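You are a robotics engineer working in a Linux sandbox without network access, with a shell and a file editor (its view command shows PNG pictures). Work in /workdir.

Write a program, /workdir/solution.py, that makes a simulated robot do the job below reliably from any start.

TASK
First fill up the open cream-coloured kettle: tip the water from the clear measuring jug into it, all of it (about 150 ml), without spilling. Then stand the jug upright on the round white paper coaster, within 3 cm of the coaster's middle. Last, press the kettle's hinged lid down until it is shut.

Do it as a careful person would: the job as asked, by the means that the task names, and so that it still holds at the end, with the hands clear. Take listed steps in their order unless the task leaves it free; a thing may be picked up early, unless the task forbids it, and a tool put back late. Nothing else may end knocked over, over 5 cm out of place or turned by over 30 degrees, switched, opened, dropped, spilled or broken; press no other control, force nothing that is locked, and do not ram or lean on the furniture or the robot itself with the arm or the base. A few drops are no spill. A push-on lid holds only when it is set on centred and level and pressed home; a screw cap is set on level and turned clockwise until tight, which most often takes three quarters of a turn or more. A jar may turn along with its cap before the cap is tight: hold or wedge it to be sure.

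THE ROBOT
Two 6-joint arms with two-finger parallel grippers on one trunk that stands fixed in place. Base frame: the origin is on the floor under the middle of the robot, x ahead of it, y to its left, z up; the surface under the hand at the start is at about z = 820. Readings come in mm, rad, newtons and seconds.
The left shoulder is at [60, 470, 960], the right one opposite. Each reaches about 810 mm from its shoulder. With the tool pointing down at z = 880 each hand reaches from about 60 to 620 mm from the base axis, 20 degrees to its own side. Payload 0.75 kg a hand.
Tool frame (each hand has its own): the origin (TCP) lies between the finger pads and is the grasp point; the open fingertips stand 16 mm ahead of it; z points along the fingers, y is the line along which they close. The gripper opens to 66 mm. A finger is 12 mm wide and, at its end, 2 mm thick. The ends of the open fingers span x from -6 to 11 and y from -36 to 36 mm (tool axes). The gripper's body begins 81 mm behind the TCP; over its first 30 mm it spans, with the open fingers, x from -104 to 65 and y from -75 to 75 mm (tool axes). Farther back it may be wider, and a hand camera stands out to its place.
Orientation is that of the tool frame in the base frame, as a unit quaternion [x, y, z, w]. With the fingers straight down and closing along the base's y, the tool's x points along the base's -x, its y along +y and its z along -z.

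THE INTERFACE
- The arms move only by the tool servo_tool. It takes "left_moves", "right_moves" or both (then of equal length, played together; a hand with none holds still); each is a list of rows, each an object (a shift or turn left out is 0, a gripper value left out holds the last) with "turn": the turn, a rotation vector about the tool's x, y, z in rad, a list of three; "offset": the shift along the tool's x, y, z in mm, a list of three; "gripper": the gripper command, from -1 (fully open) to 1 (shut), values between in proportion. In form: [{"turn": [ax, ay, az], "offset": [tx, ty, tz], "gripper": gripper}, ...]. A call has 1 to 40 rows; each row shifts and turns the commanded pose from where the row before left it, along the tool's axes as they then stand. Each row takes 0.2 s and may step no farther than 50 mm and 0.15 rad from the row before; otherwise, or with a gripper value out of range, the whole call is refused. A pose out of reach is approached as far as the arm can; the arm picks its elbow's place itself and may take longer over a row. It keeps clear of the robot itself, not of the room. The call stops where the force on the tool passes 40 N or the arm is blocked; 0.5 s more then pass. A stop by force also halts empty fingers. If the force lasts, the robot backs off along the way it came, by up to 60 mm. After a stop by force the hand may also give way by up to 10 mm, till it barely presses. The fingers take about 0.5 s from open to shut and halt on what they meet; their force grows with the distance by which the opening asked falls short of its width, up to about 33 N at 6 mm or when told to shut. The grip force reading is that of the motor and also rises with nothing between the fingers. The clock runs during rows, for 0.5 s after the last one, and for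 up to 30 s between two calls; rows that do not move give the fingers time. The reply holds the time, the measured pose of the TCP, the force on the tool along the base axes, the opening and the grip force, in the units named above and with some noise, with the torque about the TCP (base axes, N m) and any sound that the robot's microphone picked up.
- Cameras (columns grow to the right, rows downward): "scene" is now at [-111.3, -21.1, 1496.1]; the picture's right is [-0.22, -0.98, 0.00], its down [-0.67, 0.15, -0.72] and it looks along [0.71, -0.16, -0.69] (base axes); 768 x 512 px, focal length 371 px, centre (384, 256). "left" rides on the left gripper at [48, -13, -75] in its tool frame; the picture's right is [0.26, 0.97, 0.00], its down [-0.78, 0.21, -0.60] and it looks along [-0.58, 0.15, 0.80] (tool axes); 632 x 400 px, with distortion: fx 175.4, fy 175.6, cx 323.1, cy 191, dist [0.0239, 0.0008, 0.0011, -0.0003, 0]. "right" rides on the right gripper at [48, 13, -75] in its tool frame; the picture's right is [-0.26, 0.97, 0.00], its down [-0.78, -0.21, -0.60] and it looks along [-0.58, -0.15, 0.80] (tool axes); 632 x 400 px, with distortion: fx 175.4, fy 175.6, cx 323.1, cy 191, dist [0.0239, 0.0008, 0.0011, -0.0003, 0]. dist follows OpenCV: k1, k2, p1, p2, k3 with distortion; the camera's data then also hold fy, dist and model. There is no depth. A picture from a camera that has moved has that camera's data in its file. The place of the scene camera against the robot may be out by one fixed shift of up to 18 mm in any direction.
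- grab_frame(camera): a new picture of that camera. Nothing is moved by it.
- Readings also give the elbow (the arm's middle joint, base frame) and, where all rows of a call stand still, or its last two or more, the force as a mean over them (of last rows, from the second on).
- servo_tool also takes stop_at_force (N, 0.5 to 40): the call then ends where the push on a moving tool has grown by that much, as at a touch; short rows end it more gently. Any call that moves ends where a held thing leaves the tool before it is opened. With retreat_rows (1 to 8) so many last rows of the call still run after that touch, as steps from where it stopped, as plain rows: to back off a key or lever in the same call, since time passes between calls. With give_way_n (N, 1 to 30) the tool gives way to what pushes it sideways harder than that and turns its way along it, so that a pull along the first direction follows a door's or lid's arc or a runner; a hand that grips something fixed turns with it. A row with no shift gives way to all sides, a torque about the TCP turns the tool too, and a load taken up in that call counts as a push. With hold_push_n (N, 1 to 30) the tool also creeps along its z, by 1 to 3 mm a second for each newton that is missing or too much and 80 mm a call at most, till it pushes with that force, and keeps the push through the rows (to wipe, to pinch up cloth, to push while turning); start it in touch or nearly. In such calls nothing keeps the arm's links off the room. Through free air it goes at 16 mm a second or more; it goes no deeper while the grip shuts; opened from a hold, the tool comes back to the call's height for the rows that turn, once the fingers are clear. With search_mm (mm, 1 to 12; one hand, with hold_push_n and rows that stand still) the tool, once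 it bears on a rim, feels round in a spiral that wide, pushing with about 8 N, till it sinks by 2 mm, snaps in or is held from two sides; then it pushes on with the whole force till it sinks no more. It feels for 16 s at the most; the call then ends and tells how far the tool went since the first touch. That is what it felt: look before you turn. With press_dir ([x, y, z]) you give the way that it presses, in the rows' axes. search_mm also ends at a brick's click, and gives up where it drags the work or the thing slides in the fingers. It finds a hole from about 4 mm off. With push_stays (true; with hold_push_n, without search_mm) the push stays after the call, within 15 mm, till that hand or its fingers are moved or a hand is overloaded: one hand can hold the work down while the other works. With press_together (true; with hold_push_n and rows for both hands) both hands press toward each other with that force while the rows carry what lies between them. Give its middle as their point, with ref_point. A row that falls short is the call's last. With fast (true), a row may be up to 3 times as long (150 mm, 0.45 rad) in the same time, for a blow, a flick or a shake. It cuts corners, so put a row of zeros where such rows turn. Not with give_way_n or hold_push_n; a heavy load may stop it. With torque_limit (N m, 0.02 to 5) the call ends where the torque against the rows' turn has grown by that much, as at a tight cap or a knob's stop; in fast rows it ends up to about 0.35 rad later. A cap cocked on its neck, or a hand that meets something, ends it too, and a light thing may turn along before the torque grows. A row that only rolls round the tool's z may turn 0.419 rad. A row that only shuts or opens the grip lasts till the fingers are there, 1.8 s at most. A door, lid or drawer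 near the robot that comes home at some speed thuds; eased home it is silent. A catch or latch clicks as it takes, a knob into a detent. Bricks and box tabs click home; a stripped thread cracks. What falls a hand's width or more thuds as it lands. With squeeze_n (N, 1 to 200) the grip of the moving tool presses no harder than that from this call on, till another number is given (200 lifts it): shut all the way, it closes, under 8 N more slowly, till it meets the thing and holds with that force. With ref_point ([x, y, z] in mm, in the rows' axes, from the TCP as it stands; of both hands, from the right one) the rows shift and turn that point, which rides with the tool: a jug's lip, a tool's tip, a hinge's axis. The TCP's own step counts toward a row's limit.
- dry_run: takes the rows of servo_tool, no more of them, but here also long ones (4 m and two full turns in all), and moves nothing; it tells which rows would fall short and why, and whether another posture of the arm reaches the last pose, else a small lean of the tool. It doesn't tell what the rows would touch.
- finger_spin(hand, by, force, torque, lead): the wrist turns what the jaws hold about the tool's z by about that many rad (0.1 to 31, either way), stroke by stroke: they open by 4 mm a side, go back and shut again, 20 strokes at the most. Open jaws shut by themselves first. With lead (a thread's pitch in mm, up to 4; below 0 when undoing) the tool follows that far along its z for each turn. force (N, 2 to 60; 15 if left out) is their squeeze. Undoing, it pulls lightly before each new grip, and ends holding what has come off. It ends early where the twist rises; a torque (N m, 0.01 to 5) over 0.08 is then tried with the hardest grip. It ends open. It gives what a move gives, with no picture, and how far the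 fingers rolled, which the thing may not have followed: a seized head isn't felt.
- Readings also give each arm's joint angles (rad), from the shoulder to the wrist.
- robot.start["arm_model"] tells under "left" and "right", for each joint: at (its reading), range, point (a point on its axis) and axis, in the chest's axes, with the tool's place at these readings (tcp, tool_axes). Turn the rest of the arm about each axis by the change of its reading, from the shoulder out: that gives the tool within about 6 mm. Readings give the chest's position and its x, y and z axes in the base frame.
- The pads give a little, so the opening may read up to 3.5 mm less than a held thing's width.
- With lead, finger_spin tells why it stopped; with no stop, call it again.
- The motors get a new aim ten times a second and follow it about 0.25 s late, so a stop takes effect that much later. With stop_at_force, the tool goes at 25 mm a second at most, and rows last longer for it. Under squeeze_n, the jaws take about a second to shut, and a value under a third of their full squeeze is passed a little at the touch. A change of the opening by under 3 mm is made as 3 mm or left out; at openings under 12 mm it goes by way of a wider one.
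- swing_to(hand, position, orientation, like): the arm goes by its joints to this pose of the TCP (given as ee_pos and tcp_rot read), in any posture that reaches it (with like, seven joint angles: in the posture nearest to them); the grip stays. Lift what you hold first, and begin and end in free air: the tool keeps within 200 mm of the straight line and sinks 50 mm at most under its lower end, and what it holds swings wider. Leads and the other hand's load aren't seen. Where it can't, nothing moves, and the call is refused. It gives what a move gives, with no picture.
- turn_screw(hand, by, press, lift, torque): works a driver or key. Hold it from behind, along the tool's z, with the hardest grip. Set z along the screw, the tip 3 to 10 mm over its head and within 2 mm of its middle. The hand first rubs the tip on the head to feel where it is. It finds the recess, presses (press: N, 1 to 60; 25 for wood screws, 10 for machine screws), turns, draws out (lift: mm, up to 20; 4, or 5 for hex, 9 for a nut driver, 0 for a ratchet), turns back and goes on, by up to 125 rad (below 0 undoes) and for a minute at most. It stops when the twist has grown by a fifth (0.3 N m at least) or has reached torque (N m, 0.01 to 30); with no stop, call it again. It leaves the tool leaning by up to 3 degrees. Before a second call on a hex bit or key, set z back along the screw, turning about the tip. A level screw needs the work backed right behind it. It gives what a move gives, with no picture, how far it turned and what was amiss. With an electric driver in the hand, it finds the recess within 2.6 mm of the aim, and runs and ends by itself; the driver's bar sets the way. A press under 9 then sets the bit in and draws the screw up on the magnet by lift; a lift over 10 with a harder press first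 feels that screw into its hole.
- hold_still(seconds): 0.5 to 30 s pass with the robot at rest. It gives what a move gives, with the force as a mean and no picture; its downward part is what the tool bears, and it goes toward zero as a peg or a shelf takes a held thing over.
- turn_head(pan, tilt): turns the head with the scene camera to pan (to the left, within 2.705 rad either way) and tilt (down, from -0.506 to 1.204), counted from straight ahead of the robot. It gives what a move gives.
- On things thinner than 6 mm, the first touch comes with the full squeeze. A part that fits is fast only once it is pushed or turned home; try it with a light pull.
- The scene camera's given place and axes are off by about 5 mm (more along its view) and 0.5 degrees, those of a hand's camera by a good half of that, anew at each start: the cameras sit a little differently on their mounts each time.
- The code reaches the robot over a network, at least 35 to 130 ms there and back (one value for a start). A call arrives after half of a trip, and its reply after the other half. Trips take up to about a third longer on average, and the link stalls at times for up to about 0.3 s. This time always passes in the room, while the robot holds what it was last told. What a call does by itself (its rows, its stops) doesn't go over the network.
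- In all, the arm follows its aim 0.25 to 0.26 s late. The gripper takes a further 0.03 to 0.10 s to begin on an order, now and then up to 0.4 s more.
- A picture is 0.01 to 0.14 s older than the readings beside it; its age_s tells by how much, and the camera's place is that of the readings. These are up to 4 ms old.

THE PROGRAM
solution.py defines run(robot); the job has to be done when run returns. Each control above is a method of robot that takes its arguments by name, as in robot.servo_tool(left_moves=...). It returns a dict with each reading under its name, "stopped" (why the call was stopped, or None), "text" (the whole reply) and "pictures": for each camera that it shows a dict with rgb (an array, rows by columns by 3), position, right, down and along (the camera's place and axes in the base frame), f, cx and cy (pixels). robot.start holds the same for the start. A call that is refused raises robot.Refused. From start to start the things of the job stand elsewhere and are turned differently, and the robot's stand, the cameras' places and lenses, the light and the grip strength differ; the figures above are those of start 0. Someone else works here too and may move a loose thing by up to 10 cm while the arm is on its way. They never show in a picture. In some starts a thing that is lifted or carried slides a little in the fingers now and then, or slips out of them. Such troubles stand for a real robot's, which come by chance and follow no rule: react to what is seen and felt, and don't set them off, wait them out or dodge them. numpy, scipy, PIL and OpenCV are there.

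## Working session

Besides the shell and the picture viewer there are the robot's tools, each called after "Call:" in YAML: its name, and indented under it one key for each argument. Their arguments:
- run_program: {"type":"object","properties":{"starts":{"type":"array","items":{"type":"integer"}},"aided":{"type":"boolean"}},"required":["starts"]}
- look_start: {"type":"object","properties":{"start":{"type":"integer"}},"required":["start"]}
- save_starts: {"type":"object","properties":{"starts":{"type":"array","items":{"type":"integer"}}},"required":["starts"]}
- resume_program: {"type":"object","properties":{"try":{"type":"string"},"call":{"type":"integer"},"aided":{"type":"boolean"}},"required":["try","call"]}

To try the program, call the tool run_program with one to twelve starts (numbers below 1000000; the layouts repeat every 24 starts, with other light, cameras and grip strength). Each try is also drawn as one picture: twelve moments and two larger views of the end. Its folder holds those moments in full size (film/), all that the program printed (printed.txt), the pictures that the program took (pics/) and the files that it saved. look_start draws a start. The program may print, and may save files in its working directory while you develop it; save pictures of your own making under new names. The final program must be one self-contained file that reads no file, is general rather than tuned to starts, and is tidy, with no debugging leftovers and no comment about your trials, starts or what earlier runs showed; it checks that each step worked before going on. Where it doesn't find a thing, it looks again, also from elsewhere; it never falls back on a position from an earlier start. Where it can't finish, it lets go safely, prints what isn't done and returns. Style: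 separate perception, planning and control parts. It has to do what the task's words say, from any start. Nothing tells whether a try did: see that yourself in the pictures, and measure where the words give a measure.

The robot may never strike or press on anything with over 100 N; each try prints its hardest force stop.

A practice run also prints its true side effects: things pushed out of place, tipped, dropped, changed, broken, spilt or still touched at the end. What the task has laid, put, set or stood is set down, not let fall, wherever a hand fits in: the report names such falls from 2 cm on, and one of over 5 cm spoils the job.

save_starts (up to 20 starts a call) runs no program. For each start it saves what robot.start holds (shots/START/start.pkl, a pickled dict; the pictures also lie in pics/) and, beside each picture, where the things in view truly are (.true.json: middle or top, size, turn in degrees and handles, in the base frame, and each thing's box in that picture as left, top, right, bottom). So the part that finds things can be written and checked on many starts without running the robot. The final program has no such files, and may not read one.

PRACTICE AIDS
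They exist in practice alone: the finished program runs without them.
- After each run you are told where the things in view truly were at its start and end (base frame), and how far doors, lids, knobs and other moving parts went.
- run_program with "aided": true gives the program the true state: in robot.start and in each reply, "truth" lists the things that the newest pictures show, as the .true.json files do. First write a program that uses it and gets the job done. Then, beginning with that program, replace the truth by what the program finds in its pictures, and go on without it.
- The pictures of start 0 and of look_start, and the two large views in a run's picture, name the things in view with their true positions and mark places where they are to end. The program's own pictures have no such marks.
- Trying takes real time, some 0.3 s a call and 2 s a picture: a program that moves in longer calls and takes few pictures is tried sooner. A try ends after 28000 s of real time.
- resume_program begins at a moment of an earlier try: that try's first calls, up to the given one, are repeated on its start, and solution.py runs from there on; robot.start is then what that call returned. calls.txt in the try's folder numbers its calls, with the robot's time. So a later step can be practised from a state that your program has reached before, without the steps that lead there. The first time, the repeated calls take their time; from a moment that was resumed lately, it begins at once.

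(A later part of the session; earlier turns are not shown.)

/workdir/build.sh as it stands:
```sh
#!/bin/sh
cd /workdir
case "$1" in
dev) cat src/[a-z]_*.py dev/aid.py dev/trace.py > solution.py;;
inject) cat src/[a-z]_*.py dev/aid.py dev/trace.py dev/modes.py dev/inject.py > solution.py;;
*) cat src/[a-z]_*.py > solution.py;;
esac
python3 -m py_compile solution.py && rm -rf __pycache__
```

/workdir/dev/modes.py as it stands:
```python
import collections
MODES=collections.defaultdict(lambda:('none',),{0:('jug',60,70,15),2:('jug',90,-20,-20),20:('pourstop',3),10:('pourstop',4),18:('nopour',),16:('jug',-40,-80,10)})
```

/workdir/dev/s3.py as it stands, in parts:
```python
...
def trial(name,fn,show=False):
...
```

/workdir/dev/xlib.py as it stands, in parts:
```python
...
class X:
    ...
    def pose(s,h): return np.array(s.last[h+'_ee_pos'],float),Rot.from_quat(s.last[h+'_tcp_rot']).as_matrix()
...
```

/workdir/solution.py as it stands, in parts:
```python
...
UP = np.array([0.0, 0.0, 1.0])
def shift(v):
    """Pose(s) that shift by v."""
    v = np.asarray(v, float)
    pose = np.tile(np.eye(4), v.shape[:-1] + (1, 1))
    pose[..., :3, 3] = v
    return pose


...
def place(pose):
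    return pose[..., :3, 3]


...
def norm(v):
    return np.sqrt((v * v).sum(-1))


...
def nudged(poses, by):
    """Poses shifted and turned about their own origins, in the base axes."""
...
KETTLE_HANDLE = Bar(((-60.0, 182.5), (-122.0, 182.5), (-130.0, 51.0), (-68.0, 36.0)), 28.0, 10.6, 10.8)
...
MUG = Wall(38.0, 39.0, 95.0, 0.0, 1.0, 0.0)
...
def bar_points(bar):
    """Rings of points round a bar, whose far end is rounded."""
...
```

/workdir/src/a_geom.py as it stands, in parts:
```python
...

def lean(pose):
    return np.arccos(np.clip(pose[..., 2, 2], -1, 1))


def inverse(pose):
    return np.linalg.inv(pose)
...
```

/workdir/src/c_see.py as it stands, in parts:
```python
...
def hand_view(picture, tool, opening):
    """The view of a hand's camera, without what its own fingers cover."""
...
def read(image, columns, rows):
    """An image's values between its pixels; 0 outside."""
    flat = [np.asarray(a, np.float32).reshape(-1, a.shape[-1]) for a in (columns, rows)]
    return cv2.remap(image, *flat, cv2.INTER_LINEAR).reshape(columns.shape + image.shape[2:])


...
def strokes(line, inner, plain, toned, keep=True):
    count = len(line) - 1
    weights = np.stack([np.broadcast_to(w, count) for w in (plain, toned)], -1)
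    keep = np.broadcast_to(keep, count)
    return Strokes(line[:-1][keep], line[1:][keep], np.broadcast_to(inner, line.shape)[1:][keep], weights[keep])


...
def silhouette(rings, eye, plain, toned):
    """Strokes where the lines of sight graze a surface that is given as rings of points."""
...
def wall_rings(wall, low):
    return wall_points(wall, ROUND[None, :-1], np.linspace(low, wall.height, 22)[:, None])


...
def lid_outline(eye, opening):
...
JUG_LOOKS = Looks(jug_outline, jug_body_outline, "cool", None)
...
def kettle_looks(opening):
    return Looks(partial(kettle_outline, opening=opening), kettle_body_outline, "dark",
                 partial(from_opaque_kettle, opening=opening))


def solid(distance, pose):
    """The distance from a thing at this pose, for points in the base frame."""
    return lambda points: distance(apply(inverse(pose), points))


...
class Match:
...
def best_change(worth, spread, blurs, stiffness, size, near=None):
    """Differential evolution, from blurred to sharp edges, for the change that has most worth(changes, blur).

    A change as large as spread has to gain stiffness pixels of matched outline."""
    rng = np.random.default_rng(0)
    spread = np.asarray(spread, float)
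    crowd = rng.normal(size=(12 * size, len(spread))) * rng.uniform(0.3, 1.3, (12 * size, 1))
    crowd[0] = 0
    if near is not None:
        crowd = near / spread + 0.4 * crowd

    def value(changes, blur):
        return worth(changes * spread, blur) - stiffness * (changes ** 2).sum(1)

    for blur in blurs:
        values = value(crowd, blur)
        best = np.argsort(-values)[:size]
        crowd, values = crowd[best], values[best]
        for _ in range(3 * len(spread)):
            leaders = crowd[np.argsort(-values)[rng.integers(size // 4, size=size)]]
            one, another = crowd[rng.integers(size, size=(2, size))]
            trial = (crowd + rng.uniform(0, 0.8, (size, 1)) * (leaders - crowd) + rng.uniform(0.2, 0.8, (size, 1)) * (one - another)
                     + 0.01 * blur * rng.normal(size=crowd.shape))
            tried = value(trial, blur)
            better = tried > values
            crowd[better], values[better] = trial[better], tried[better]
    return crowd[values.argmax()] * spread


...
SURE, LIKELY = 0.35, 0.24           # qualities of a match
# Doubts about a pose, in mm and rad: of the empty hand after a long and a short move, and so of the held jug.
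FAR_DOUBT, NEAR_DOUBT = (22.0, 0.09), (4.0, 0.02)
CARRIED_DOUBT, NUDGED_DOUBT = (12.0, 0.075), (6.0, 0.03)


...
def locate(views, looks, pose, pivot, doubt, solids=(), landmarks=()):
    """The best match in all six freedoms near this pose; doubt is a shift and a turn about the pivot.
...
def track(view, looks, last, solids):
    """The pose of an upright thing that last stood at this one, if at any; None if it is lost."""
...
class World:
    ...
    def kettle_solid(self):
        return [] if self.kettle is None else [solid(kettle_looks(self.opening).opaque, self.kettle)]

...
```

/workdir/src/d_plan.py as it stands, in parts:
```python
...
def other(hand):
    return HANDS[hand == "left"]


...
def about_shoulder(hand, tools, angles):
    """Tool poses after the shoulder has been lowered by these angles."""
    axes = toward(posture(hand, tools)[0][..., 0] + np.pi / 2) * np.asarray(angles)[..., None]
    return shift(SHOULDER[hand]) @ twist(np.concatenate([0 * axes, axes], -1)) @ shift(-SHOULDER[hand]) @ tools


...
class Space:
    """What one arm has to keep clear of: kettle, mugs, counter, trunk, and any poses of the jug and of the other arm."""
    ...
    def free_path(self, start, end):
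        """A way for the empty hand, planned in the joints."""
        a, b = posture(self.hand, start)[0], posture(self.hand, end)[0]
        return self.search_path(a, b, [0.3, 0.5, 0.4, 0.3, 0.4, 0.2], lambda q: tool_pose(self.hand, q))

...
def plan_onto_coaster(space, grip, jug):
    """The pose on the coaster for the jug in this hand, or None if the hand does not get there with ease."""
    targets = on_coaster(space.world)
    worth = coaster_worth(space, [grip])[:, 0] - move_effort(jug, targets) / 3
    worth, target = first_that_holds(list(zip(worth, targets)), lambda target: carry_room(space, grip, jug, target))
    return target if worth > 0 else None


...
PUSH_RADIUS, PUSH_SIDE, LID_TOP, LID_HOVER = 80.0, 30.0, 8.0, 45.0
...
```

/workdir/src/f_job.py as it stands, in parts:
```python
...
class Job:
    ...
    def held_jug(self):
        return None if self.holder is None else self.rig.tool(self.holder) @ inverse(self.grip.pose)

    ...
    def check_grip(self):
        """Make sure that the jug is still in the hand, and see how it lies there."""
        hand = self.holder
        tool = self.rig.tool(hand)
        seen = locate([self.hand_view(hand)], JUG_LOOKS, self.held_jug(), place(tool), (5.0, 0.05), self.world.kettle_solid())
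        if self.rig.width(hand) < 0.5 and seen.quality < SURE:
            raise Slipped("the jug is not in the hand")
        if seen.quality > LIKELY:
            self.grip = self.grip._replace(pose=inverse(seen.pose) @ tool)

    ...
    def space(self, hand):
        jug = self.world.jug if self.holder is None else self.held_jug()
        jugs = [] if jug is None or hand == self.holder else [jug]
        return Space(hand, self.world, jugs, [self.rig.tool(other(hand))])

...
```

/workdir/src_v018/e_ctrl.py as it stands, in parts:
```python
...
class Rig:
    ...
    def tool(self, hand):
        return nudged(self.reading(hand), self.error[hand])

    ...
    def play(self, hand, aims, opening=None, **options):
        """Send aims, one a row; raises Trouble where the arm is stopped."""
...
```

```bash
cd /workdir && python3 - <<'EOF'
def sub(p,a,b):
    s=open(p).read(); assert s.count(a)==1,(p,a,s.count(a)); open(p,'w').write(s.replace(a,b))
L='''def lean(pose):
    return np.arccos(np.clip(pose[..., 2, 2], -1, 1))


'''
sub('src/a_geom.py',L,'')
open('dev/aid.py','a').write('\n'+L)
sub('src/c_see.py',"""            trial = (crowd + rng.uniform(0, 0.8, (size, 1)) * (leaders - crowd) + rng.uniform(0.2, 0.8, (size, 1)) * (one - another)
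                     + 0.01 * blur * rng.normal(size=crowd.shape))
            tried = value(trial, blur)
            better = tried > values
            crowd[better], values[better] = trial[better], tried[better]
""","""            offspring = (crowd + rng.uniform(0, 0.8, (size, 1)) * (leaders - crowd)
                         + rng.uniform(0.2, 0.8, (size, 1)) * (one - another) + 0.01 * blur * rng.normal(size=crowd.shape))
            new_values = value(offspring, blur)
            better = new_values > values
            crowd[better], values[better] = offspring[better], new_values[better]
""")
EOF
awk 'length>124{print FILENAME":"FNR": "$0}' src/*.py
```

```text
src/c_see.py:172:     return gather([kettle_body_outline(eye), silhouette(bar_points(KETTLE_HANDLE), eye, 0.2, 0.8), lid_outline(eye, opening)])
src/c_see.py:180:     return gather([silhouette(wall_rings(MUG, 2), eye, 1, 0), strokes(wall_points(MUG, ROUND, MUG.height), MUG.height * UP, 1, 0),
src/c_see.py:389:         starts += [(None, (10, 6, 3))] + [(way * spread * axis, (6, 3, 1.5)) for axis in np.eye(6)[:3] for way in (-1.2, 1.2)]
src/c_see.py:497:         kettle = track(view, kettle_looks(self.opening), self.kettle, [] if held_jug is None else [solid(from_jug, held_jug)])
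src/d_plan.py:445:         return Space(hand, world, [world.jug], [tools[other(hand)]]).free_path(tools[hand], shift(LID_HOVER * UP) @ poses[0])[1]
src/e_ctrl.py:137:         self.play(hand, nudged(about_shoulder(hand, poses[1:], np.convolve(leads, np.ones(3) / 3, "valid")), share * rest), opening)
src/f_job.py:111:         seen = locate([self.hand_view(hand)], JUG_LOOKS, self.held_jug(), place(tool), (5.0, 0.05), self.world.kettle_solid())
src/f_job.py:168:         """Bring the free hand to where it sees the jug in these poses. Returns the hand, or None if there is no such place."""
src/f_job.py:270:         coaster_matters = any(norm(place(pose) - place(target)) < 110 for pose in (coaster, world.coaster) if pose is not None)
src/f_job.py:357:             target = None if world.coaster is None else plan_onto_coaster(self.space(self.holder), self.grip, self.held_jug())
```

```bash
cd /workdir && python3 - <<'EOF'
def sub(p,a,b):
    s=open(p).read(); assert s.count(a)==1,(p,a,s.count(a)); open(p,'w').write(s.replace(a,b))
c,d,e,f='src/c_see.py','src/d_plan.py','src/e_ctrl.py','src/f_job.py'
sub(c,"silhouette(bar_points(KETTLE_HANDLE), eye, 0.2, 0.8), lid_outline(eye, opening)])","silhouette(bar_points(KETTLE_HANDLE), eye, 0.2, 0.8),\n                   lid_outline(eye, opening)])")
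sub(c,"silhouette(wall_rings(MUG, 2), eye, 1, 0), strokes(","silhouette(wall_rings(MUG, 2), eye, 1, 0),\n                   strokes(")
sub(c,"starts += [(None, (10, 6, 3))] + [(way","starts.append((None, (10, 6, 3)))\n        starts += [(way")
sub(c,"""        kettle = track(view, kettle_looks(self.opening), self.kettle, [] if held_jug is None else [solid(from_jug, held_jug)])
""","""        in_front = [] if held_jug is None else [solid(from_jug, held_jug)]
        kettle = track(view, kettle_looks(self.opening), self.kettle, in_front)
""")
sub(d,"""        return Space(hand, world, [world.jug], [tools[other(hand)]]).free_path(tools[hand], shift(LID_HOVER * UP) @ poses[0])[1]
""","""        space = Space(hand, world, [world.jug], [tools[other(hand)]])
        return space.free_path(tools[hand], shift(LID_HOVER * UP) @ poses[0])[1]
""")
sub(e,"""        self.play(hand, nudged(about_shoulder(hand, poses[1:], np.convolve(leads, np.ones(3) / 3, "valid")), share * rest), opening)
""","""        aims = about_shoulder(hand, poses[1:], np.convolve(leads, np.ones(3) / 3, "valid"))
        self.play(hand, nudged(aims, share * rest), opening)
""")
sub(f,"""        tool = self.rig.tool(hand)
        seen = locate([self.hand_view(hand)], JUG_LOOKS, self.held_jug(), place(tool), (5.0, 0.05), self.world.kettle_solid())
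""","""        tool, view = self.rig.tool(hand), self.hand_view(hand)
        seen = locate([view], JUG_LOOKS, self.held_jug(), place(tool), GRIP_DOUBT, self.world.kettle_solid())
""")
sub(c,"""# Doubts about a pose, in mm and rad: of the empty hand after a long and a short move, and so of the held jug.
FAR_DOUBT, NEAR_DOUBT = (22.0, 0.09), (4.0, 0.02)
CARRIED_DOUBT, NUDGED_DOUBT = (12.0, 0.075), (6.0, 0.03)
""","""# Doubts about a pose, in mm and rad.
FAR_DOUBT, NEAR_DOUBT = (22.0, 0.09), (4.0, 0.02)               # of the empty hand after a long and a short move
CARRIED_DOUBT, NUDGED_DOUBT = (12.0, 0.075), (6.0, 0.03)        # of the held jug after a long and a short move
GRIP_DOUBT = (5.0, 0.05)                                        # of the jug in the fingers
""")
sub(f,"Bring the free hand to where it sees the jug in these poses. Returns the hand, or None if there is no such place.","Bring the free hand to where it sees the jug in these poses. Returns the hand, or None if it cannot.")
sub(f,"""        coaster_matters = any(norm(place(pose) - place(target)) < 110 for pose in (coaster, world.coaster) if pose is not None)
""","""        coaster_matters = any(norm(place(pose) - place(target)) < 110
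                              for pose in (coaster, world.coaster) if pose is not None)
""")
sub(f,"""            target = None if world.coaster is None else plan_onto_coaster(self.space(self.holder), self.grip, self.held_jug())
""","""            target = plan_onto_coaster(self.space(self.holder), self.grip, self.held_jug())
""")
sub(d,'''or None if the hand does not get there with ease."""
''','''or None if the hand does not get there with ease."""
    if space.world.coaster is None:
        return None
''')
EOF
./build.sh && grep -c "" solution.py && grep -n "truth\|pickle\|_S\[" solution.py
```

```text
1829
```

Call:
run_program:
  starts: [312,313,314,315,316,317,318,319,320,321,322,323]

```text
start 312: the program ran to its end; ended at 196 s after 108 calls; force stops 0; side effects: none; picture: runs/021_start312/film.png
truly, at the start (base frame, mm): measuring jug middle [370.0, 144.0, 892.0], turned -90.0 degrees; kettle middle [475.0, -147.0, 918.0], turned 11.0 degrees; right coaster top [661.0, 212.0, 820.0], turned -172.0 degrees; kettle lid middle [496.0, -143.0, 1076.0], turned to 81.8 degrees (shut 0.0, open 82.0); cleaning cloth middle [447.0, 348.0, 823.0], its own corners [[337.0, 463.0, 823.0], [331.0, 245.0, 823.0], [551.0, 238.0, 823.0], [557.0, 456.0, 823.0]], 100% lying open; mirror cloth middle [447.0, 608.0, 823.0], its own corners [[337.0, 723.0, 823.0], [330.0, 506.0, 823.0], [550.0, 498.0, 823.0], [557.0, 715.0, 823.0]], 100% lying open; mug middle [630.0, 440.0, 867.0], turned -20.0 degrees
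truly, at the end (base frame, mm): measuring jug middle [666.0, 199.0, 893.0], turned -89.0 degrees; kettle middle [475.0, -147.0, 918.0], turned 11.0 degrees; right coaster top [661.0, 212.0, 820.0], turned -172.0 degrees; kettle lid middle [447.0, -152.0, 1019.0], turned to -0.0 degrees (shut 0.0, open 82.0); cleaning cloth middle [447.0, 348.0, 823.0], its own corners [[337.0, 463.0, 823.0], [331.0, 245.0, 823.0], [551.0, 238.0, 823.0], [557.0, 456.0, 823.0]], 100% lying open; mirror cloth middle [447.0, 608.0, 823.0], its own corners [[337.0, 723.0, 823.0], [330.0, 506.0, 823.0], [550.0, 498.0, 823.0], [557.0, 715.0, 823.0]], 100% lying open; mug middle [630.0, 440.0, 867.0], turned -20.0 degrees
truly, parts that move: kettle lid turns from 0 (shut) to 82 (open) degrees: 81.8 at the start, -0 to 81.8 on the way, -0 at the end; make-up mirror arm turns from 0 (shut) to 60 (open) degrees: 60 at the start, 60 to 60 on the way, 60 at the end; top linen drawer slides from 0 (shut) to 360 (open) mm: 0 at the start, 0 to 0 on the way, 0 at the end; make-up mirror turns from 0 (shut) to 35 (open) degrees: -0 at the start, -0 to -0 on the way, -0 at the end; small spray bottle trigger turns from 0 (shut) to 20 (open) degrees: -0 at the start, -0 to -0 on the way, -0 at the end; kettle switch turns from 0 (shut) to 14 (open) degrees: 0 at the start, 0 to 0 on the way, 0 at the end
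Done: fill the kettle
Done: stand the jug on the coaster
Done: shut the lid
Done: see that the jug is still on the coaster

start 313: the program ran to its end; ended at 210 s after 110 calls; force stops 0; side effects: none; picture: runs/021_start313/film.png
truly, at the start (base frame, mm): measuring jug middle [467.0, 21.0, 892.0], turned -90.0 degrees; kettle middle [489.0, -226.0, 918.0], turned 104.0 degrees; right coaster top [716.0, 202.0, 820.0], turned -161.0 degrees; kettle lid middle [483.0, -205.0, 1076.0], turned to 81.8 degrees (shut 0.0, open 82.0); mirror cloth middle [447.0, 558.0, 823.0], its own corners [[337.0, 673.0, 823.0], [330.0, 456.0, 823.0], [550.0, 448.0, 823.0], [557.0, 665.0, 823.0]], 100% lying open; cleaning cloth middle [447.0, 298.0, 823.0], its own corners [[337.0, 413.0, 823.0], [331.0, 195.0, 823.0], [551.0, 188.0, 823.0], [557.0, 406.0, 823.0]], 100% lying open; mug middle [630.0, 390.0, 867.0], turned -20.0 degrees
truly, at the end (base frame, mm): measuring jug middle [710.0, 190.0, 893.0], turned -141.0 degrees; kettle middle [489.0, -226.0, 918.0], turned 104.0 degrees; kettle lid middle [496.0, -253.0, 1019.0], turned to -0.0 degrees (shut 0.0, open 82.0); mirror cloth middle [447.0, 558.0, 823.0], its own corners [[337.0, 673.0, 823.0], [330.0, 456.0, 823.0], [550.0, 448.0, 823.0], [557.0, 665.0, 823.0]], 100% lying open; cleaning cloth middle [447.0, 298.0, 823.0], its own corners [[337.0, 413.0, 823.0], [331.0, 195.0, 823.0], [551.0, 188.0, 823.0], [557.0, 406.0, 823.0]], 100% lying open; mug middle [630.0, 390.0, 867.0], turned -20.0 degrees
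truly, parts that move: kettle lid turns from 0 (shut) to 82 (open) degrees: 81.8 at the start, -0 to 81.8 on the way, -0 at the end; kettle switch turns from 0 (shut) to 14 (open) degrees: 0 at the start, 0 to 0 on the way, 0 at the end; top linen drawer slides from 0 (shut) to 360 (open) mm: 0 at the start, 0 to 0 on the way, 0 at the end; make-up mirror arm turns from 0 (shut) to 60 (open) degrees: 60 at the start, 60 to 60 on the way, 60 at the end; make-up mirror turns from 0 (shut) to 35 (open) degrees: -0 at the start, -0 to -0 on the way, -0 at the end; hair dryer switch slides from 0 (shut) to 16 (open) mm: -0 at the start, -0 to -0 on the way, -0 at the end; small spray bottle trigger turns from 0 (shut) to 20 (open) degrees: -0 at the start, -0 to -0 on the way, -0 at the end
Done: fill the kettle
Done: stand the jug on the coaster
Done: shut the lid
Done: see that the jug is still on the coaster

start 314: the program ran to its end; ended at 149 s after 80 calls; force stops 0; side effects: none; picture: runs/021_start314/film.png
truly, at the start (base frame, mm): measuring jug middle [270.0, 165.0, 892.0], turned -90.0 degrees; kettle middle [377.0, -82.0, 918.0], turned 19.0 degrees; right coaster top [479.0, 226.0, 820.0], turned 112.0 degrees; kettle lid middle [397.0, -74.0, 1076.0], turned to 81.8 degrees (shut 0.0, open 82.0); cleaning cloth middle [347.0, 398.0, 823.0], its own corners [[237.0, 513.0, 823.0], [231.0, 295.0, 823.0], [451.0, 288.0, 823.0], [457.0, 506.0, 823.0]], 100% lying open; mug middle [530.0, 490.0, 867.0], turned -20.0 degrees; mirror cloth middle [347.0, 658.0, 823.0], its own corners [[237.0, 773.0, 823.0], [230.0, 556.0, 823.0], [450.0, 548.0, 823.0], [457.0, 765.0, 823.0]], 100% lying open; spent reed middle [650.0, -452.0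, 917.0], turned -90.0 degrees
truly, at the end (base frame, mm): measuring jug middle [473.0, 227.0, 893.0], turned 179.0 degrees; kettle middle [377.0, -82.0, 918.0], turned 19.0 degrees; kettle lid middle [350.0, -90.0, 1019.0], turned to -0.0 degrees (shut 0.0, open 82.0); cleaning cloth middle [347.0, 398.0, 823.0], its own corners [[237.0, 513.0, 823.0], [231.0, 295.0, 823.0], [451.0, 288.0, 823.0], [457.0, 506.0, 823.0]], 100% lying open; mug middle [530.0, 490.0, 867.0], turned -20.0 degrees; mirror cloth middle [347.0, 658.0, 823.0], its own corners [[237.0, 773.0, 823.0], [230.0, 556.0, 823.0], [450.0, 548.0, 823.0], [457.0, 765.0, 823.0]], 100% lying open; spent reed middle [650.0, -452.0, 917.0], turned -90.0 degrees; paper coaster middle [479.0, 226.0, 820.0], turned 92.0 degrees
truly, parts that move: kettle lid turns from 0 (shut) to 82 (open) degrees: 81.8 at the start, -0 to 81.8 on the way, -0 at the end; kettle switch turns from 0 (shut) to 14 (open) degrees: 0 at the start, 0 to 0 on the way, 0 at the end; hair dryer switch slides from 0 (shut) to 16 (open) mm: -0 at the start, -0 to -0 on the way, -0 at the end; top linen drawer slides from 0 (shut) to 360 (open) mm: 0 at the start, 0 to 0 on the way, 0 at the end; make-up mirror arm turns from 0 (shut) to 60 (open) degrees: 60 at the start, 60 to 60 on the way, 60 at the end; make-up mirror turns from 0 (shut) to 35 (open) degrees: -0 at the start, -0 to -0 on the way, -0 at the end; small spray bottle trigger turns from 0 (shut) to 20 (open) degrees: -0 at the start, -0 to -0 on the way, -0 at the end
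Done: fill the kettle
Done: stand the jug on the coaster
Done: shut the lid
Done: see that the jug is still on the coaster

start 315: the program ran to its end; ended at 153 s after 76 calls; force stops 0; side effects: none; picture: runs/021_start315/film.png
truly, at the start (base frame, mm): measuring jug middle [337.0, 170.0, 892.0], turned -90.0 degrees; kettle middle [377.0, -73.0, 918.0], turned -72.0 degrees; right coaster top [585.0, 259.0, 820.0], turned 146.0 degrees; kettle lid middle [384.0, -93.0, 1076.0], turned to 81.8 degrees (shut 0.0, open 82.0); cleaning cloth middle [347.0, 398.0, 823.0], its own corners [[237.0, 513.0, 823.0], [231.0, 295.0, 823.0], [451.0, 288.0, 823.0], [457.0, 506.0, 823.0]], 100% lying open; mug middle [530.0, 490.0, 867.0], turned -20.0 degrees; mirror cloth middle [347.0, 658.0, 823.0], its own corners [[237.0, 773.0, 823.0], [230.0, 556.0, 823.0], [450.0, 548.0, 823.0], [457.0, 765.0, 823.0]], 100% lying open; spent reed middle [650.0, -452.0, 917.0], turned -90.0 degrees
truly, at the end (base frame, mm): measuring jug middle [576.0, 256.0, 893.0], turned -160.0 degrees; kettle middle [377.0, -73.0, 918.0], turned -72.0 degrees; kettle lid middle [369.0, -46.0, 1019.0], turned to -0.0 degrees (shut 0.0, open 82.0); cleaning cloth middle [347.0, 398.0, 823.0], its own corners [[237.0, 513.0, 823.0], [231.0, 295.0, 823.0], [451.0, 288.0, 823.0], [457.0, 506.0, 823.0]], 100% lying open; mug middle [530.0, 490.0, 867.0], turned -20.0 degrees; mirror cloth middle [347.0, 658.0, 823.0], its own corners [[237.0, 773.0, 823.0], [230.0, 556.0, 823.0], [450.0, 548.0, 823.0], [457.0, 765.0, 823.0]], 100% lying open; spent reed middle [650.0, -452.0, 917.0], turned -90.0 degrees
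truly, parts that move: kettle lid turns from 0 (shut) to 82 (open) degrees: 81.8 at the start, -0 to 81.8 on the way, -0 at the end; kettle switch turns from 0 (shut) to 14 (open) degrees: 0 at the start, 0 to 0 on the way, 0 at the end; hair dryer switch slides from 0 (shut) to 16 (open) mm: -0 at the start, -0 to -0 on the way, -0 at the end; small spray bottle trigger turns from 0 (shut) to 20 (open) degrees: -0 at the start, -0 to -0 on the way, -0 at the end; top linen drawer slides from 0 (shut) to 360 (open) mm: 0 at the start, 0 to 0 on the way, 0 at the end
Done: fill the kettle
Done: stand the jug on the coaster
Done: shut the lid
Done: see that the jug is still on the coaster

start 316: the program ran to its end; ended at 188 s after 107 calls; force stops 0; side effects: none; picture: runs/021_start316/film.png
truly, at the start (base frame, mm): measuring jug middle [361.0, 112.0, 892.0], turned -90.0 degrees; kettle middle [407.0, -145.0, 918.0], turned 44.0 degrees; right coaster top [662.0, 180.0, 820.0], turned -148.0 degrees; kettle lid middle [422.0, -130.0, 1076.0], turned to 81.8 degrees (shut 0.0, open 82.0); cleaning cloth middle [447.0, 348.0, 823.0], its own corners [[337.0, 463.0, 823.0], [331.0, 245.0, 823.0], [551.0, 238.0, 823.0], [557.0, 456.0, 823.0]], 100% lying open; mirror cloth middle [447.0, 608.0, 823.0], its own corners [[337.0, 723.0, 823.0], [330.0, 506.0, 823.0], [550.0, 498.0, 823.0], [557.0, 715.0, 823.0]], 100% lying open; mug middle [630.0, 440.0, 867.0], turned -20.0 degrees
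truly, at the end (base frame, mm): measuring jug middle [660.0, 170.0, 893.0], turned -100.0 degrees; kettle middle [407.0, -145.0, 918.0], turned 44.0 degrees; kettle lid middle [386.0, -164.0, 1019.0], turned to -0.0 degrees (shut 0.0, open 82.0); mirror cloth middle [447.0, 608.0, 823.0], its own corners [[337.0, 723.0, 823.0], [330.0, 506.0, 823.0], [550.0, 498.0, 823.0], [557.0, 715.0, 823.0]], 100% lying open; cleaning cloth middle [447.0, 348.0, 823.0], its own corners [[337.0, 463.0, 823.0], [331.0, 245.0, 823.0], [551.0, 238.0, 823.0], [557.0, 456.0, 823.0]], 100% lying open; mug middle [630.0, 440.0, 867.0], turned -20.0 degrees
truly, parts that move: kettle lid turns from 0 (shut) to 82 (open) degrees: 81.8 at the start, -0 to 81.8 on the way, -0 at the end; make-up mirror arm turns from 0 (shut) to 60 (open) degrees: 60 at the start, 60 to 60 on the way, 60 at the end; top linen drawer slides from 0 (shut) to 360 (open) mm: 0 at the start, 0 to 0 on the way, 0 at the end; make-up mirror turns from 0 (shut) to 35 (open) degrees: -0 at the start, -0 to -0 on the way, -0 at the end; kettle switch turns from 0 (shut) to 14 (open) degrees: 0 at the start, 0 to 0 on the way, 0 at the end; small spray bottle trigger turns from 0 (shut) to 20 (open) degrees: -0 at the start, -0 to -0 on the way, -0 at the end; hair dryer switch slides from 0 (shut) to 16 (open) mm: -0 at the start, -0 to -0 on the way, -0 at the end
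Done: fill the kettle
Done: stand the jug on the coaster
Done: shut the lid
Done: see that the jug is still on the coaster

start 317: the program ran to its end; ended at 166 s after 84 calls; force stops 0; side effects: none; picture: runs/021_start317/film.png
truly, at the start (base frame, mm): measuring jug middle [379.0, 81.0, 892.0], turned -90.0 degrees; kettle middle [390.0, -161.0, 918.0], turned -64.0 degrees; right coaster top [596.0, 175.0, 820.0], turned 179.0 degrees; kettle lid middle [400.0, -180.0, 1076.0], turned to 81.8 degrees (shut 0.0, open 82.0); mirror cloth middle [397.0, 558.0, 823.0], its own corners [[287.0, 673.0, 823.0], [280.0, 456.0, 823.0], [500.0, 448.0, 823.0], [507.0, 665.0, 823.0]], 100% lying open; cleaning cloth middle [397.0, 298.0, 823.0], its own corners [[287.0, 413.0, 823.0], [281.0, 195.0, 823.0], [501.0, 188.0, 823.0], [507.0, 406.0, 823.0]], 100% lying open; kettle switch middle [314.0, -225.0, 842.0], turned to 0.0 degrees (shut 0.0, open 14.0); mug middle [580.0, 390.0, 867.0], turned -20.0 degrees
truly, at the end (base frame, mm): measuring jug middle [582.0, 169.0, 893.0], turned -171.0 degrees; kettle middle [390.0, -161.0, 918.0], turned -64.0 degrees; kettle lid middle [378.0, -136.0, 1019.0], turned to -0.0 degrees (shut 0.0, open 82.0); mirror cloth middle [397.0, 558.0, 823.0], its own corners [[287.0, 673.0, 823.0], [280.0, 456.0, 823.0], [500.0, 448.0, 823.0], [507.0, 665.0, 823.0]], 100% lying open; cleaning cloth middle [397.0, 298.0, 823.0], its own corners [[287.0, 413.0, 823.0], [281.0, 195.0, 823.0], [501.0, 188.0, 823.0], [507.0, 406.0, 823.0]], 100% lying open; kettle switch middle [314.0, -225.0, 842.0], turned to 0.0 degrees (shut 0.0, open 14.0); mug middle [580.0, 390.0, 867.0], turned -20.0 degrees
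truly, parts that move: kettle lid turns from 0 (shut) to 82 (open) degrees: 81.8 at the start, -0 to 81.8 on the way, -0 at the end; kettle switch turns from 0 (shut) to 14 (open) degrees: 0 at the start, 0 to 0 on the way, 0 at the end; top linen drawer slides from 0 (shut) to 360 (open) mm: 0 at the start, 0 to 0 on the way, 0 at the end; small spray bottle trigger turns from 0 (shut) to 20 (open) degrees: -0 at the start, -0 to -0 on the way, -0 at the end; make-up mirror turns from 0 (shut) to 35 (open) degrees: -0 at the start, -0 to -0 on the way, -0 at the end; make-up mirror arm turns from 0 (shut) to 60 (open) degrees: 60 at the start, 60 to 60 on the way, 60 at the end
Done: fill the kettle
Done: stand the jug on the coaster
Done: shut the lid
Done: see that the jug is still on the coaster

start 318: the program ran to its end; ended at 209 s after 111 calls; force stops 0; side effects: none; picture: runs/021_start318/film.png
truly, at the start (base frame, mm): measuring jug middle [423.0, 180.0, 892.0], turned -90.0 degrees; kettle middle [373.0, -79.0, 918.0], turned -47.0 degrees; right coaster top [594.0, 316.0, 820.0], turned 2.0 degrees; kettle lid middle [388.0, -94.0, 1076.0], turned to 81.8 degrees (shut 0.0, open 82.0); cleaning cloth middle [397.0, 398.0, 823.0], its own corners [[287.0, 513.0, 823.0], [281.0, 295.0, 823.0], [501.0, 288.0, 823.0], [507.0, 506.0, 823.0]], 100% lying open; mirror cloth middle [397.0, 658.0, 823.0], its own corners [[287.0, 773.0, 823.0], [280.0, 556.0, 823.0], [500.0, 548.0, 823.0], [507.0, 765.0, 823.0]], 100% lying open; mug middle [580.0, 490.0, 867.0], turned -20.0 degrees; kettle switch middle [319.0, -163.0, 842.0], turned to 0.0 degrees (shut 0.0, open 14.0)
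truly, at the end (base frame, mm): measuring jug middle [584.0, 314.0, 893.0], turned -160.0 degrees; kettle middle [373.0, -79.0, 918.0], turned -47.0 degrees; kettle lid middle [354.0, -58.0, 1019.0], turned to -0.0 degrees (shut 0.0, open 82.0); cleaning cloth middle [397.0, 398.0, 823.0], its own corners [[287.0, 513.0, 823.0], [281.0, 295.0, 823.0], [501.0, 288.0, 823.0], [507.0, 506.0, 823.0]], 100% lying open; mirror cloth middle [397.0, 658.0, 823.0], its own corners [[287.0, 773.0, 823.0], [280.0, 556.0, 823.0], [500.0, 548.0, 823.0], [507.0, 765.0, 823.0]], 100% lying open; mug middle [580.0, 490.0, 867.0], turned -20.0 degrees; kettle switch middle [319.0, -163.0, 842.0], turned to 0.0 degrees (shut 0.0, open 14.0)
truly, parts that move: kettle lid turns from 0 (shut) to 82 (open) degrees: 81.8 at the start, -0 to 81.8 on the way, -0 at the end; kettle switch turns from 0 (shut) to 14 (open) degrees: 0 at the start, 0 to 0 on the way, 0 at the end; top linen drawer slides from 0 (shut) to 360 (open) mm: 0 at the start, 0 to 0 on the way, 0 at the end; small spray bottle trigger turns from 0 (shut) to 20 (open) degrees: -0 at the start, -0 to -0 on the way, -0 at the end; make-up mirror turns from 0 (shut) to 35 (open) degrees: -0 at the start, -0 to -0 on the way, -0 at the end; hair dryer switch slides from 0 (shut) to 16 (open) mm: -0 at the start, -0 to -0 on the way, -0 at the end; make-up mirror arm turns from 0 (shut) to 60 (open) degrees: 60 at the start, 60 to 60 on the way, 60 at the end
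Done: fill the kettle
Done: stand the jug on the coaster
Done: shut the lid
Done: see that the jug is still on the coaster

start 319: the program ran to its end; ended at 189 s after 104 calls; force stops 0; side effects: none; picture: runs/021_start319/film.png
truly, at the start (base frame, mm): measuring jug middle [325.0, 31.0, 892.0], turned -90.0 degrees; kettle middle [516.0, -170.0, 918.0], turned 3.0 degrees; right coaster top [571.0, 193.0, 820.0], turned 81.0 degrees; kettle lid middle [538.0, -169.0, 1076.0], turned to 81.8 degrees (shut 0.0, open 82.0); mirror cloth middle [397.0, 558.0, 823.0], its own corners [[287.0, 673.0, 823.0], [280.0, 456.0, 823.0], [500.0, 448.0, 823.0], [507.0, 665.0, 823.0]], 100% lying open; cleaning cloth middle [397.0, 298.0, 823.0], its own corners [[287.0, 413.0, 823.0], [281.0, 195.0, 823.0], [501.0, 188.0, 823.0], [507.0, 406.0, 823.0]], 100% lying open; mug middle [580.0, 390.0, 867.0], turned -20.0 degrees
truly, at the end (base frame, mm): measuring jug middle [563.0, 181.0, 893.0], turned -111.0 degrees; kettle middle [516.0, -170.0, 918.0], turned 3.0 degrees; right coaster top [571.0, 193.0, 820.0], turned 81.0 degrees; kettle lid middle [488.0, -171.0, 1019.0], turned to -0.0 degrees (shut 0.0, open 82.0); mirror cloth middle [397.0, 558.0, 823.0], its own corners [[287.0, 673.0, 823.0], [280.0, 456.0, 823.0], [500.0, 448.0, 823.0], [507.0, 665.0, 823.0]], 100% lying open; cleaning cloth middle [397.0, 298.0, 823.0], its own corners [[287.0, 413.0, 823.0], [281.0, 195.0, 823.0], [501.0, 188.0, 823.0], [507.0, 406.0, 823.0]], 100% lying open; mug middle [580.0, 390.0, 867.0], turned -20.0 degrees
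truly, parts that move: kettle lid turns from 0 (shut) to 82 (open) degrees: 81.8 at the start, -0 to 81.8 on the way, -0 at the end; make-up mirror arm turns from 0 (shut) to 60 (open) degrees: 60 at the start, 60 to 60 on the way, 60 at the end; make-up mirror turns from 0 (shut) to 35 (open) degrees: -0 at the start, -0 to -0 on the way, -0 at the end; small spray bottle trigger turns from 0 (shut) to 20 (open) degrees: -0 at the start, -0 to -0 on the way, -0 at the end; hair dryer switch slides from 0 (shut) to 16 (open) mm: -0 at the start, -0 to -0 on the way, -0 at the end; top linen drawer slides from 0 (shut) to 360 (open) mm: 0 at the start, 0 to 0 on the way, 0 at the end; kettle switch turns from 0 (shut) to 14 (open) degrees: 0 at the start, 0 to 0 on the way, 0 at the end
Done: fill the kettle
Done: stand the jug on the coaster
Done: shut the lid
Done: see that the jug is still on the coaster

start 320: the program ran to its end; ended at 197 s after 106 calls; force stops 0; side effects: none; picture: runs/021_start320/film.png
truly, at the start (base frame, mm): measuring jug middle [329.0, 121.0, 892.0], turned -90.0 degrees; kettle middle [447.0, -123.0, 918.0], turned -105.0 degrees; right coaster top [542.0, 169.0, 820.0], turned -179.0 degrees; kettle lid middle [441.0, -144.0, 1076.0], turned to 81.8 degrees (shut 0.0, open 82.0); make-up mirror arm middle [482.0, 632.0, 1380.0], turned to 60.0 degrees (shut 0.0, open 60.0); cleaning cloth middle [397.0, 348.0, 823.0], its own corners [[287.0, 463.0, 823.0], [281.0, 245.0, 823.0], [501.0, 238.0, 823.0], [507.0, 456.0, 823.0]], 100% lying open; mirror cloth middle [397.0, 608.0, 823.0], its own corners [[287.0, 723.0, 823.0], [280.0, 506.0, 823.0], [500.0, 498.0, 823.0], [507.0, 715.0, 823.0]],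 100% lying open; mug middle [580.0, 440.0, 867.0], turned -20.0 degrees; make-up mirror middle [533.0, 602.0, 1480.0], turned to -0.0 degrees (shut 0.0, open 35.0)
truly, at the end (base frame, mm): measuring jug middle [539.0, 177.0, 893.0], turned 101.0 degrees; kettle middle [447.0, -123.0, 918.0], turned -105.0 degrees; kettle lid middle [455.0, -96.0, 1019.0], turned to -0.0 degrees (shut 0.0, open 82.0); make-up mirror arm middle [482.0, 632.0, 1380.0], turned to 60.0 degrees (shut 0.0, open 60.0); cleaning cloth middle [397.0, 348.0, 823.0], its own corners [[287.0, 463.0, 823.0], [281.0, 245.0, 823.0], [501.0, 238.0, 823.0], [507.0, 456.0, 823.0]], 100% lying open; mirror cloth middle [397.0, 608.0, 823.0], its own corners [[287.0, 723.0, 823.0], [280.0, 506.0, 823.0], [500.0, 498.0, 823.0], [507.0, 715.0, 823.0]], 100% lying open; mug middle [580.0, 440.0, 867.0], turned -20.0 degrees; make-up mirror middle [533.0, 602.0, 1480.0], turned to -0.0 degrees (shut 0.0, open 35.0)
truly, parts that move: kettle lid turns from 0 (shut) to 82 (open) degrees: 81.8 at the start, -0 to 81.8 on the way, -0 at the end; make-up mirror arm turns from 0 (shut) to 60 (open) degrees: 60 at the start, 60 to 60 on the way, 60 at the end; make-up mirror turns from 0 (shut) to 35 (open) degrees: -0 at the start, -0 to -0 on the way, -0 at the end; kettle switch turns from 0 (shut) to 14 (open) degrees: 0 at the start, 0 to 0 on the way, 0 at the end; top linen drawer slides from 0 (shut) to 360 (open) mm: 0 at the start, 0 to 0 on the way, 0 at the end; small spray bottle trigger turns from 0 (shut) to 20 (open) degrees: -0 at the start, -0 to -0 on the way, -0 at the end; hair dryer switch slides from 0 (shut) to 16 (open) mm: -0 at the start, -0 to -0 on the way, -0 at the end
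Done: fill the kettle
Done: stand the jug on the coaster
Done: shut the lid
Done: see that the jug is still on the coaster

start 321: the program ran to its end; ended at 134 s after 84 calls; force stops 0; side effects: none; picture: runs/021_start321/film.png
truly, at the start (base frame, mm): measuring jug middle [404.0, 164.0, 892.0], turned -90.0 degrees; kettle middle [342.0, -118.0, 918.0], turned -50.0 degrees; kettle lid middle [357.0, -134.0, 1076.0], turned to 81.8 degrees (shut 0.0, open 82.0); cleaning cloth middle [347.0, 398.0, 823.0], its own corners [[237.0, 513.0, 823.0], [231.0, 295.0, 823.0], [451.0, 288.0, 823.0], [457.0, 506.0, 823.0]], 100% lying open; mug middle [530.0, 490.0, 867.0], turned -20.0 degrees; mirror cloth middle [347.0, 658.0, 823.0], its own corners [[237.0, 773.0, 823.0], [230.0, 556.0, 823.0], [450.0, 548.0, 823.0], [457.0, 765.0, 823.0]], 100% lying open; kettle switch middle [284.0, -199.0, 842.0], turned to 0.0 degrees (shut 0.0, open 14.0); spent reed middle [650.0, -452.0, 917.0], turned -90.0 degrees
truly, at the end (base frame, mm): measuring jug middle [391.0, 184.0, 892.0], turned 165.0 degrees; kettle middle [342.0, -118.0, 918.0], turned -50.0 degrees; kettle lid middle [357.0, -134.0, 1076.0], turned to 81.8 degrees (shut 0.0, open 82.0); cleaning cloth middle [347.0, 398.0, 823.0], its own corners [[237.0, 513.0, 823.0], [231.0, 295.0, 823.0], [451.0, 288.0, 823.0], [457.0, 506.0, 823.0]], 100% lying open; mug middle [530.0, 490.0, 867.0], turned -20.0 degrees; mirror cloth middle [347.0, 658.0, 823.0], its own corners [[237.0, 773.0, 823.0], [230.0, 556.0, 823.0], [450.0, 548.0, 823.0], [457.0, 765.0, 823.0]], 100% lying open; spent reed middle [650.0, -452.0, 917.0], turned -90.0 degrees; kettle switch middle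 [284.0, -199.0, 842.0], turned to 0.0 degrees (shut 0.0, open 14.0)
truly, parts that move: kettle lid turns from 0 (shut) to 82 (open) degrees: 81.8 at the start, 81.8 to 81.8 on the way, 81.8 at the end; kettle switch turns from 0 (shut) to 14 (open) degrees: 0 at the start, 0 to 0 on the way, 0 at the end; small spray bottle trigger turns from 0 (shut) to 20 (open) degrees: -0 at the start, -0 to -0 on the way, -0 at the end; top linen drawer slides from 0 (shut) to 360 (open) mm: 0 at the start, 0 to 0 on the way, 0 at the end; make-up mirror arm turns from 0 (shut) to 60 (open) degrees: 60 at the start, 60 to 60 on the way, 60 at the end
Done: fill the kettle
Trouble: there is no place to stand the jug
Trouble: there is no place to stand the jug
Trouble: there is no place to stand the jug
Trouble: there is no place to stand the jug
Trouble: there is no place to stand the jug
Trouble: there is no place to stand the jug
Trouble: there is no place to stand the jug
Trouble: there is no place to stand the jug
Trouble: there is no place to stand the jug
Trouble: there is no place to stand the jug
Trouble: there is no place to stand the jug
Trouble: there is no place to stand the jug
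Not done: stand the jug on the coaster; shut the lid; see that the jug is still on the coaster

start 322: the program ran to its end; ended at 201 s after 109 calls; force stops 0; side effects: none; picture: runs/021_start322/film.png
truly, at the start (base frame, mm): measuring jug middle [407.0, 104.0, 892.0], turned -90.0 degrees; kettle middle [493.0, -148.0, 918.0], turned 0.0 degrees; kettle lid middle [515.0, -147.0, 1076.0], turned to 81.8 degrees (shut 0.0, open 82.0); cleaning cloth middle [447.0, 348.0, 823.0], its own corners [[337.0, 463.0, 823.0], [331.0, 245.0, 823.0], [551.0, 238.0, 823.0], [557.0, 456.0, 823.0]], 100% lying open; mirror cloth middle [447.0, 608.0, 823.0], its own corners [[337.0, 723.0, 823.0], [330.0, 506.0, 823.0], [550.0, 498.0, 823.0], [557.0, 715.0, 823.0]], 100% lying open; mug middle [630.0, 440.0, 867.0], turned -20.0 degrees; kettle switch middle [518.0, -244.0, 842.0], turned to 0.0 degrees (shut 0.0, open 14.0)
truly, at the end (base frame, mm): measuring jug middle [549.0, 160.0, 893.0], turned -91.0 degrees; kettle middle [493.0, -148.0, 918.0], turned 0.0 degrees; right coaster top [562.0, 176.0, 820.0], turned 109.0 degrees; kettle lid middle [465.0, -147.0, 1019.0], turned to -0.0 degrees (shut 0.0, open 82.0); cleaning cloth middle [447.0, 348.0, 823.0], its own corners [[337.0, 463.0, 823.0], [331.0, 245.0, 823.0], [551.0, 238.0, 823.0], [557.0, 456.0, 823.0]], 100% lying open; mirror cloth middle [447.0, 608.0, 823.0], its own corners [[337.0, 723.0, 823.0], [330.0, 506.0, 823.0], [550.0, 498.0, 823.0], [557.0, 715.0, 823.0]], 100% lying open; mug middle [630.0, 440.0, 867.0], turned -20.0 degrees
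truly, parts that move: kettle lid turns from 0 (shut) to 82 (open) degrees: 81.8 at the start, -0 to 81.8 on the way, -0 at the end; kettle switch turns from 0 (shut) to 14 (open) degrees: 0 at the start, 0 to 0 on the way, 0 at the end; make-up mirror arm turns from 0 (shut) to 60 (open) degrees: 60 at the start, 60 to 60 on the way, 60 at the end; top linen drawer slides from 0 (shut) to 360 (open) mm: 0 at the start, 0 to 0 on the way, 0 at the end; make-up mirror turns from 0 (shut) to 35 (open) degrees: -0 at the start, -0 to -0 on the way, -0 at the end; small spray bottle trigger turns from 0 (shut) to 20 (open) degrees: -0 at the start, -0 to -0 on the way, -0 at the end
Done: fill the kettle
Done: stand the jug on the coaster
Done: shut the lid
Done: see that the jug is still on the coaster

start 323: the program ran to its end; ended at 388 s after 320 calls; force stops 0; side effects: none; picture: runs/021_start323/film.png
truly, at the start (base frame, mm): measuring jug middle [285.0, 65.0, 892.0], turned -90.0 degrees; kettle middle [306.0, -190.0, 918.0], turned -5.0 degrees; right coaster top [555.0, 167.0, 820.0], turned 98.0 degrees; kettle lid middle [328.0, -191.0, 1076.0], turned to 81.8 degrees (shut 0.0, open 82.0); mirror cloth middle [347.0, 558.0, 823.0], its own corners [[237.0, 673.0, 823.0], [230.0, 456.0, 823.0], [450.0, 448.0, 823.0], [457.0, 665.0, 823.0]], 100% lying open; mug middle [530.0, 390.0, 867.0], turned -20.0 degrees; cleaning cloth middle [347.0, 298.0, 823.0], its own corners [[237.0, 413.0, 823.0], [231.0, 195.0, 823.0], [451.0, 188.0, 823.0], [457.0, 406.0, 823.0]], 100% lying open; kettle switch middle [322.0, -288.0, 842.0], turned to 0.0 degrees (shut 0.0, open 14.0)
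truly, at the end (base frame, mm): measuring jug middle [548.0, 162.0, 893.0], turned -162.0 degrees; kettle middle [306.0, -190.0, 918.0], turned -5.0 degrees; right coaster top [555.0, 167.0, 820.0], turned 98.0 degrees; kettle lid middle [278.0, -187.0, 1019.0], turned to -0.0 degrees (shut 0.0, open 82.0); mirror cloth middle [347.0, 558.0, 823.0], its own corners [[237.0, 673.0, 823.0], [230.0, 456.0, 823.0], [450.0, 448.0, 823.0], [457.0, 665.0, 823.0]], 100% lying open; kettle switch middle [322.0, -288.0, 842.0], turned to 0.0 degrees (shut 0.0, open 14.0); cleaning cloth middle [347.0, 298.0, 823.0], its own corners [[237.0, 413.0, 823.0], [231.0, 195.0, 823.0], [451.0, 188.0, 823.0], [457.0, 406.0, 823.0]], 100% lying open; mug middle [530.0, 390.0, 867.0], turned -20.0 degrees
truly, parts that move: kettle lid turns from 0 (shut) to 82 (open) degrees: 81.8 at the start, -0 to 81.8 on the way, -0 at the end; kettle switch turns from 0 (shut) to 14 (open) degrees: 0 at the start, 0 to 0 on the way, 0 at the end; top linen drawer slides from 0 (shut) to 360 (open) mm: 0 at the start, 0 to 0 on the way, 0 at the end; small spray bottle trigger turns from 0 (shut) to 20 (open) degrees: -0 at the start, -0 to -0 on the way, -0 at the end; make-up mirror arm turns from 0 (shut) to 60 (open) degrees: 60 at the start, 60 to 60 on the way, 60 at the end; make-up mirror turns from 0 (shut) to 35 (open) degrees: -0 at the start, -0 to -0 on the way, -0 at the end; hair dryer switch slides from 0 (shut) to 16 (open) mm: -0 at the start, -0 to -0 on the way, -0 at the end
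Done: fill the kettle
Done: stand the jug on the coaster
Trouble: stopped in row 14 (right hand): the arm was blocked (arm near the robot's body); the commanded pose is now the measured one
Done: shut the lid
Done: see that the jug is still on the coaster
```

View /workdir/runs/021_start321/film.png

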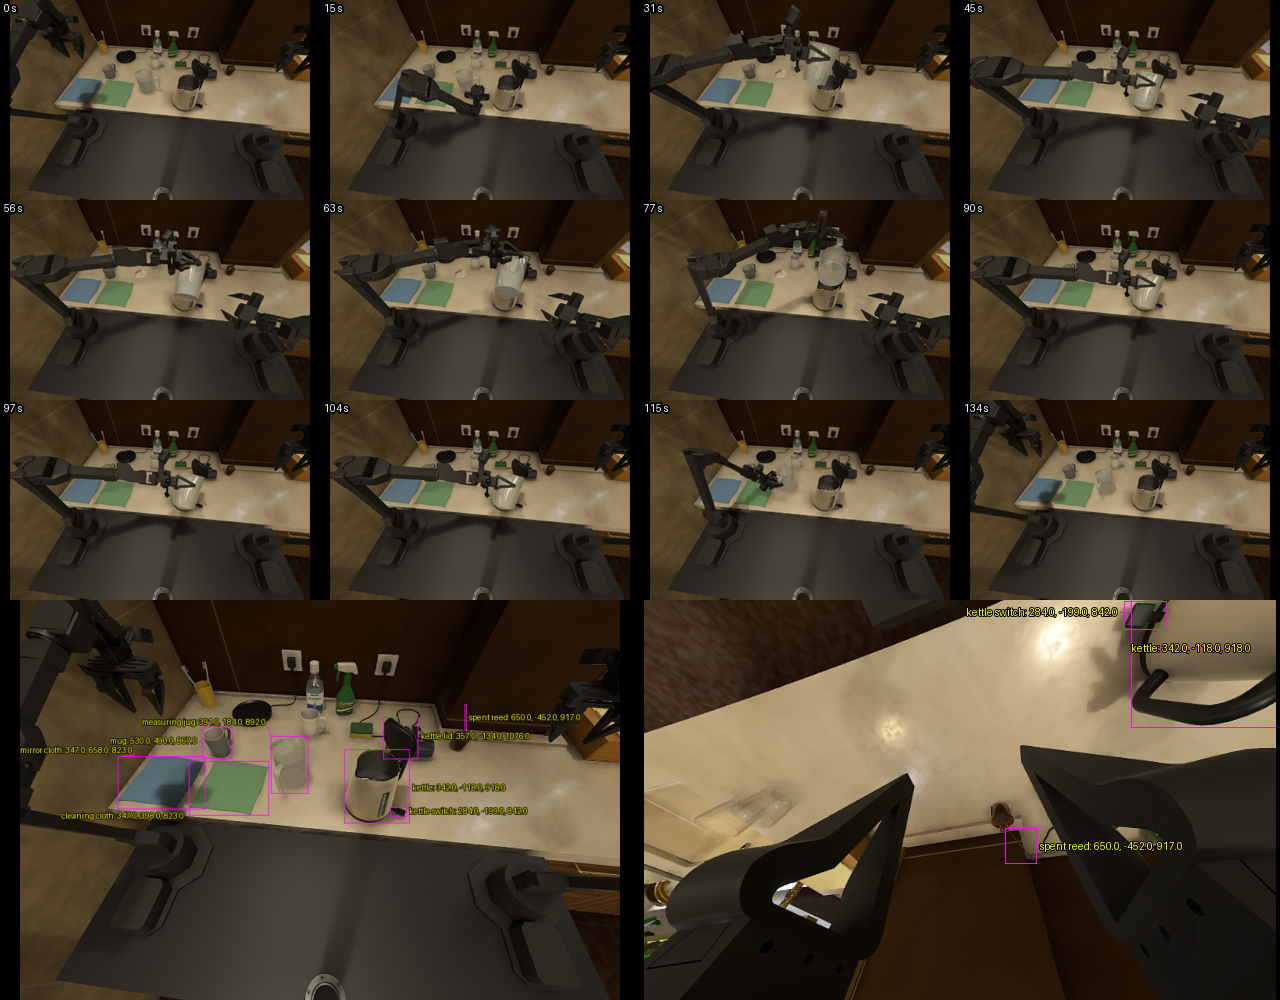

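```bash
cd /workdir && ls runs/021_start321/pics | wc -l; ls runs/021_start321/pics | sed -n 1,12p; tail -50 runs/021_start321/calls.txt | cut -c1-140 | head -30; ./build.sh dev
```

```text
122
000_left.json
000_left.png
000_right.json
000_right.png
000_scene.json
000_scene.png
001_scene.json
001_scene.png
004_scene.json
004_scene.png
005_left.json
005_left.png
35 62.3 s grab_frame
36 62.6 s grab_frame
37 63.8 s grab_frame
38 68.0 s servo_tool
39 68.1 s grab_frame
40 68.4 s grab_frame
41 69.6 s grab_frame
42 74.0 s servo_tool
43 76.6 s hold_still
44 76.7 s grab_frame
45 77.8 s grab_frame
46 82.8 s servo_tool
47 87.7 s servo_tool
48 87.8 s grab_frame
49 88.1 s grab_frame
50 89.6 s grab_frame
51 89.9 s grab_frame
52 91.3 s grab_frame
53 91.6 s grab_frame
54 93.2 s grab_frame
55 93.5 s grab_frame
56 95.0 s grab_frame
57 95.3 s grab_frame
58 96.7 s grab_frame
59 97.0 s grab_frame
60 98.5 s grab_frame
61 98.8 s grab_frame
62 100.3 s grab_frame
63 100.6 s grab_frame
64 102.0 s grab_frame
```

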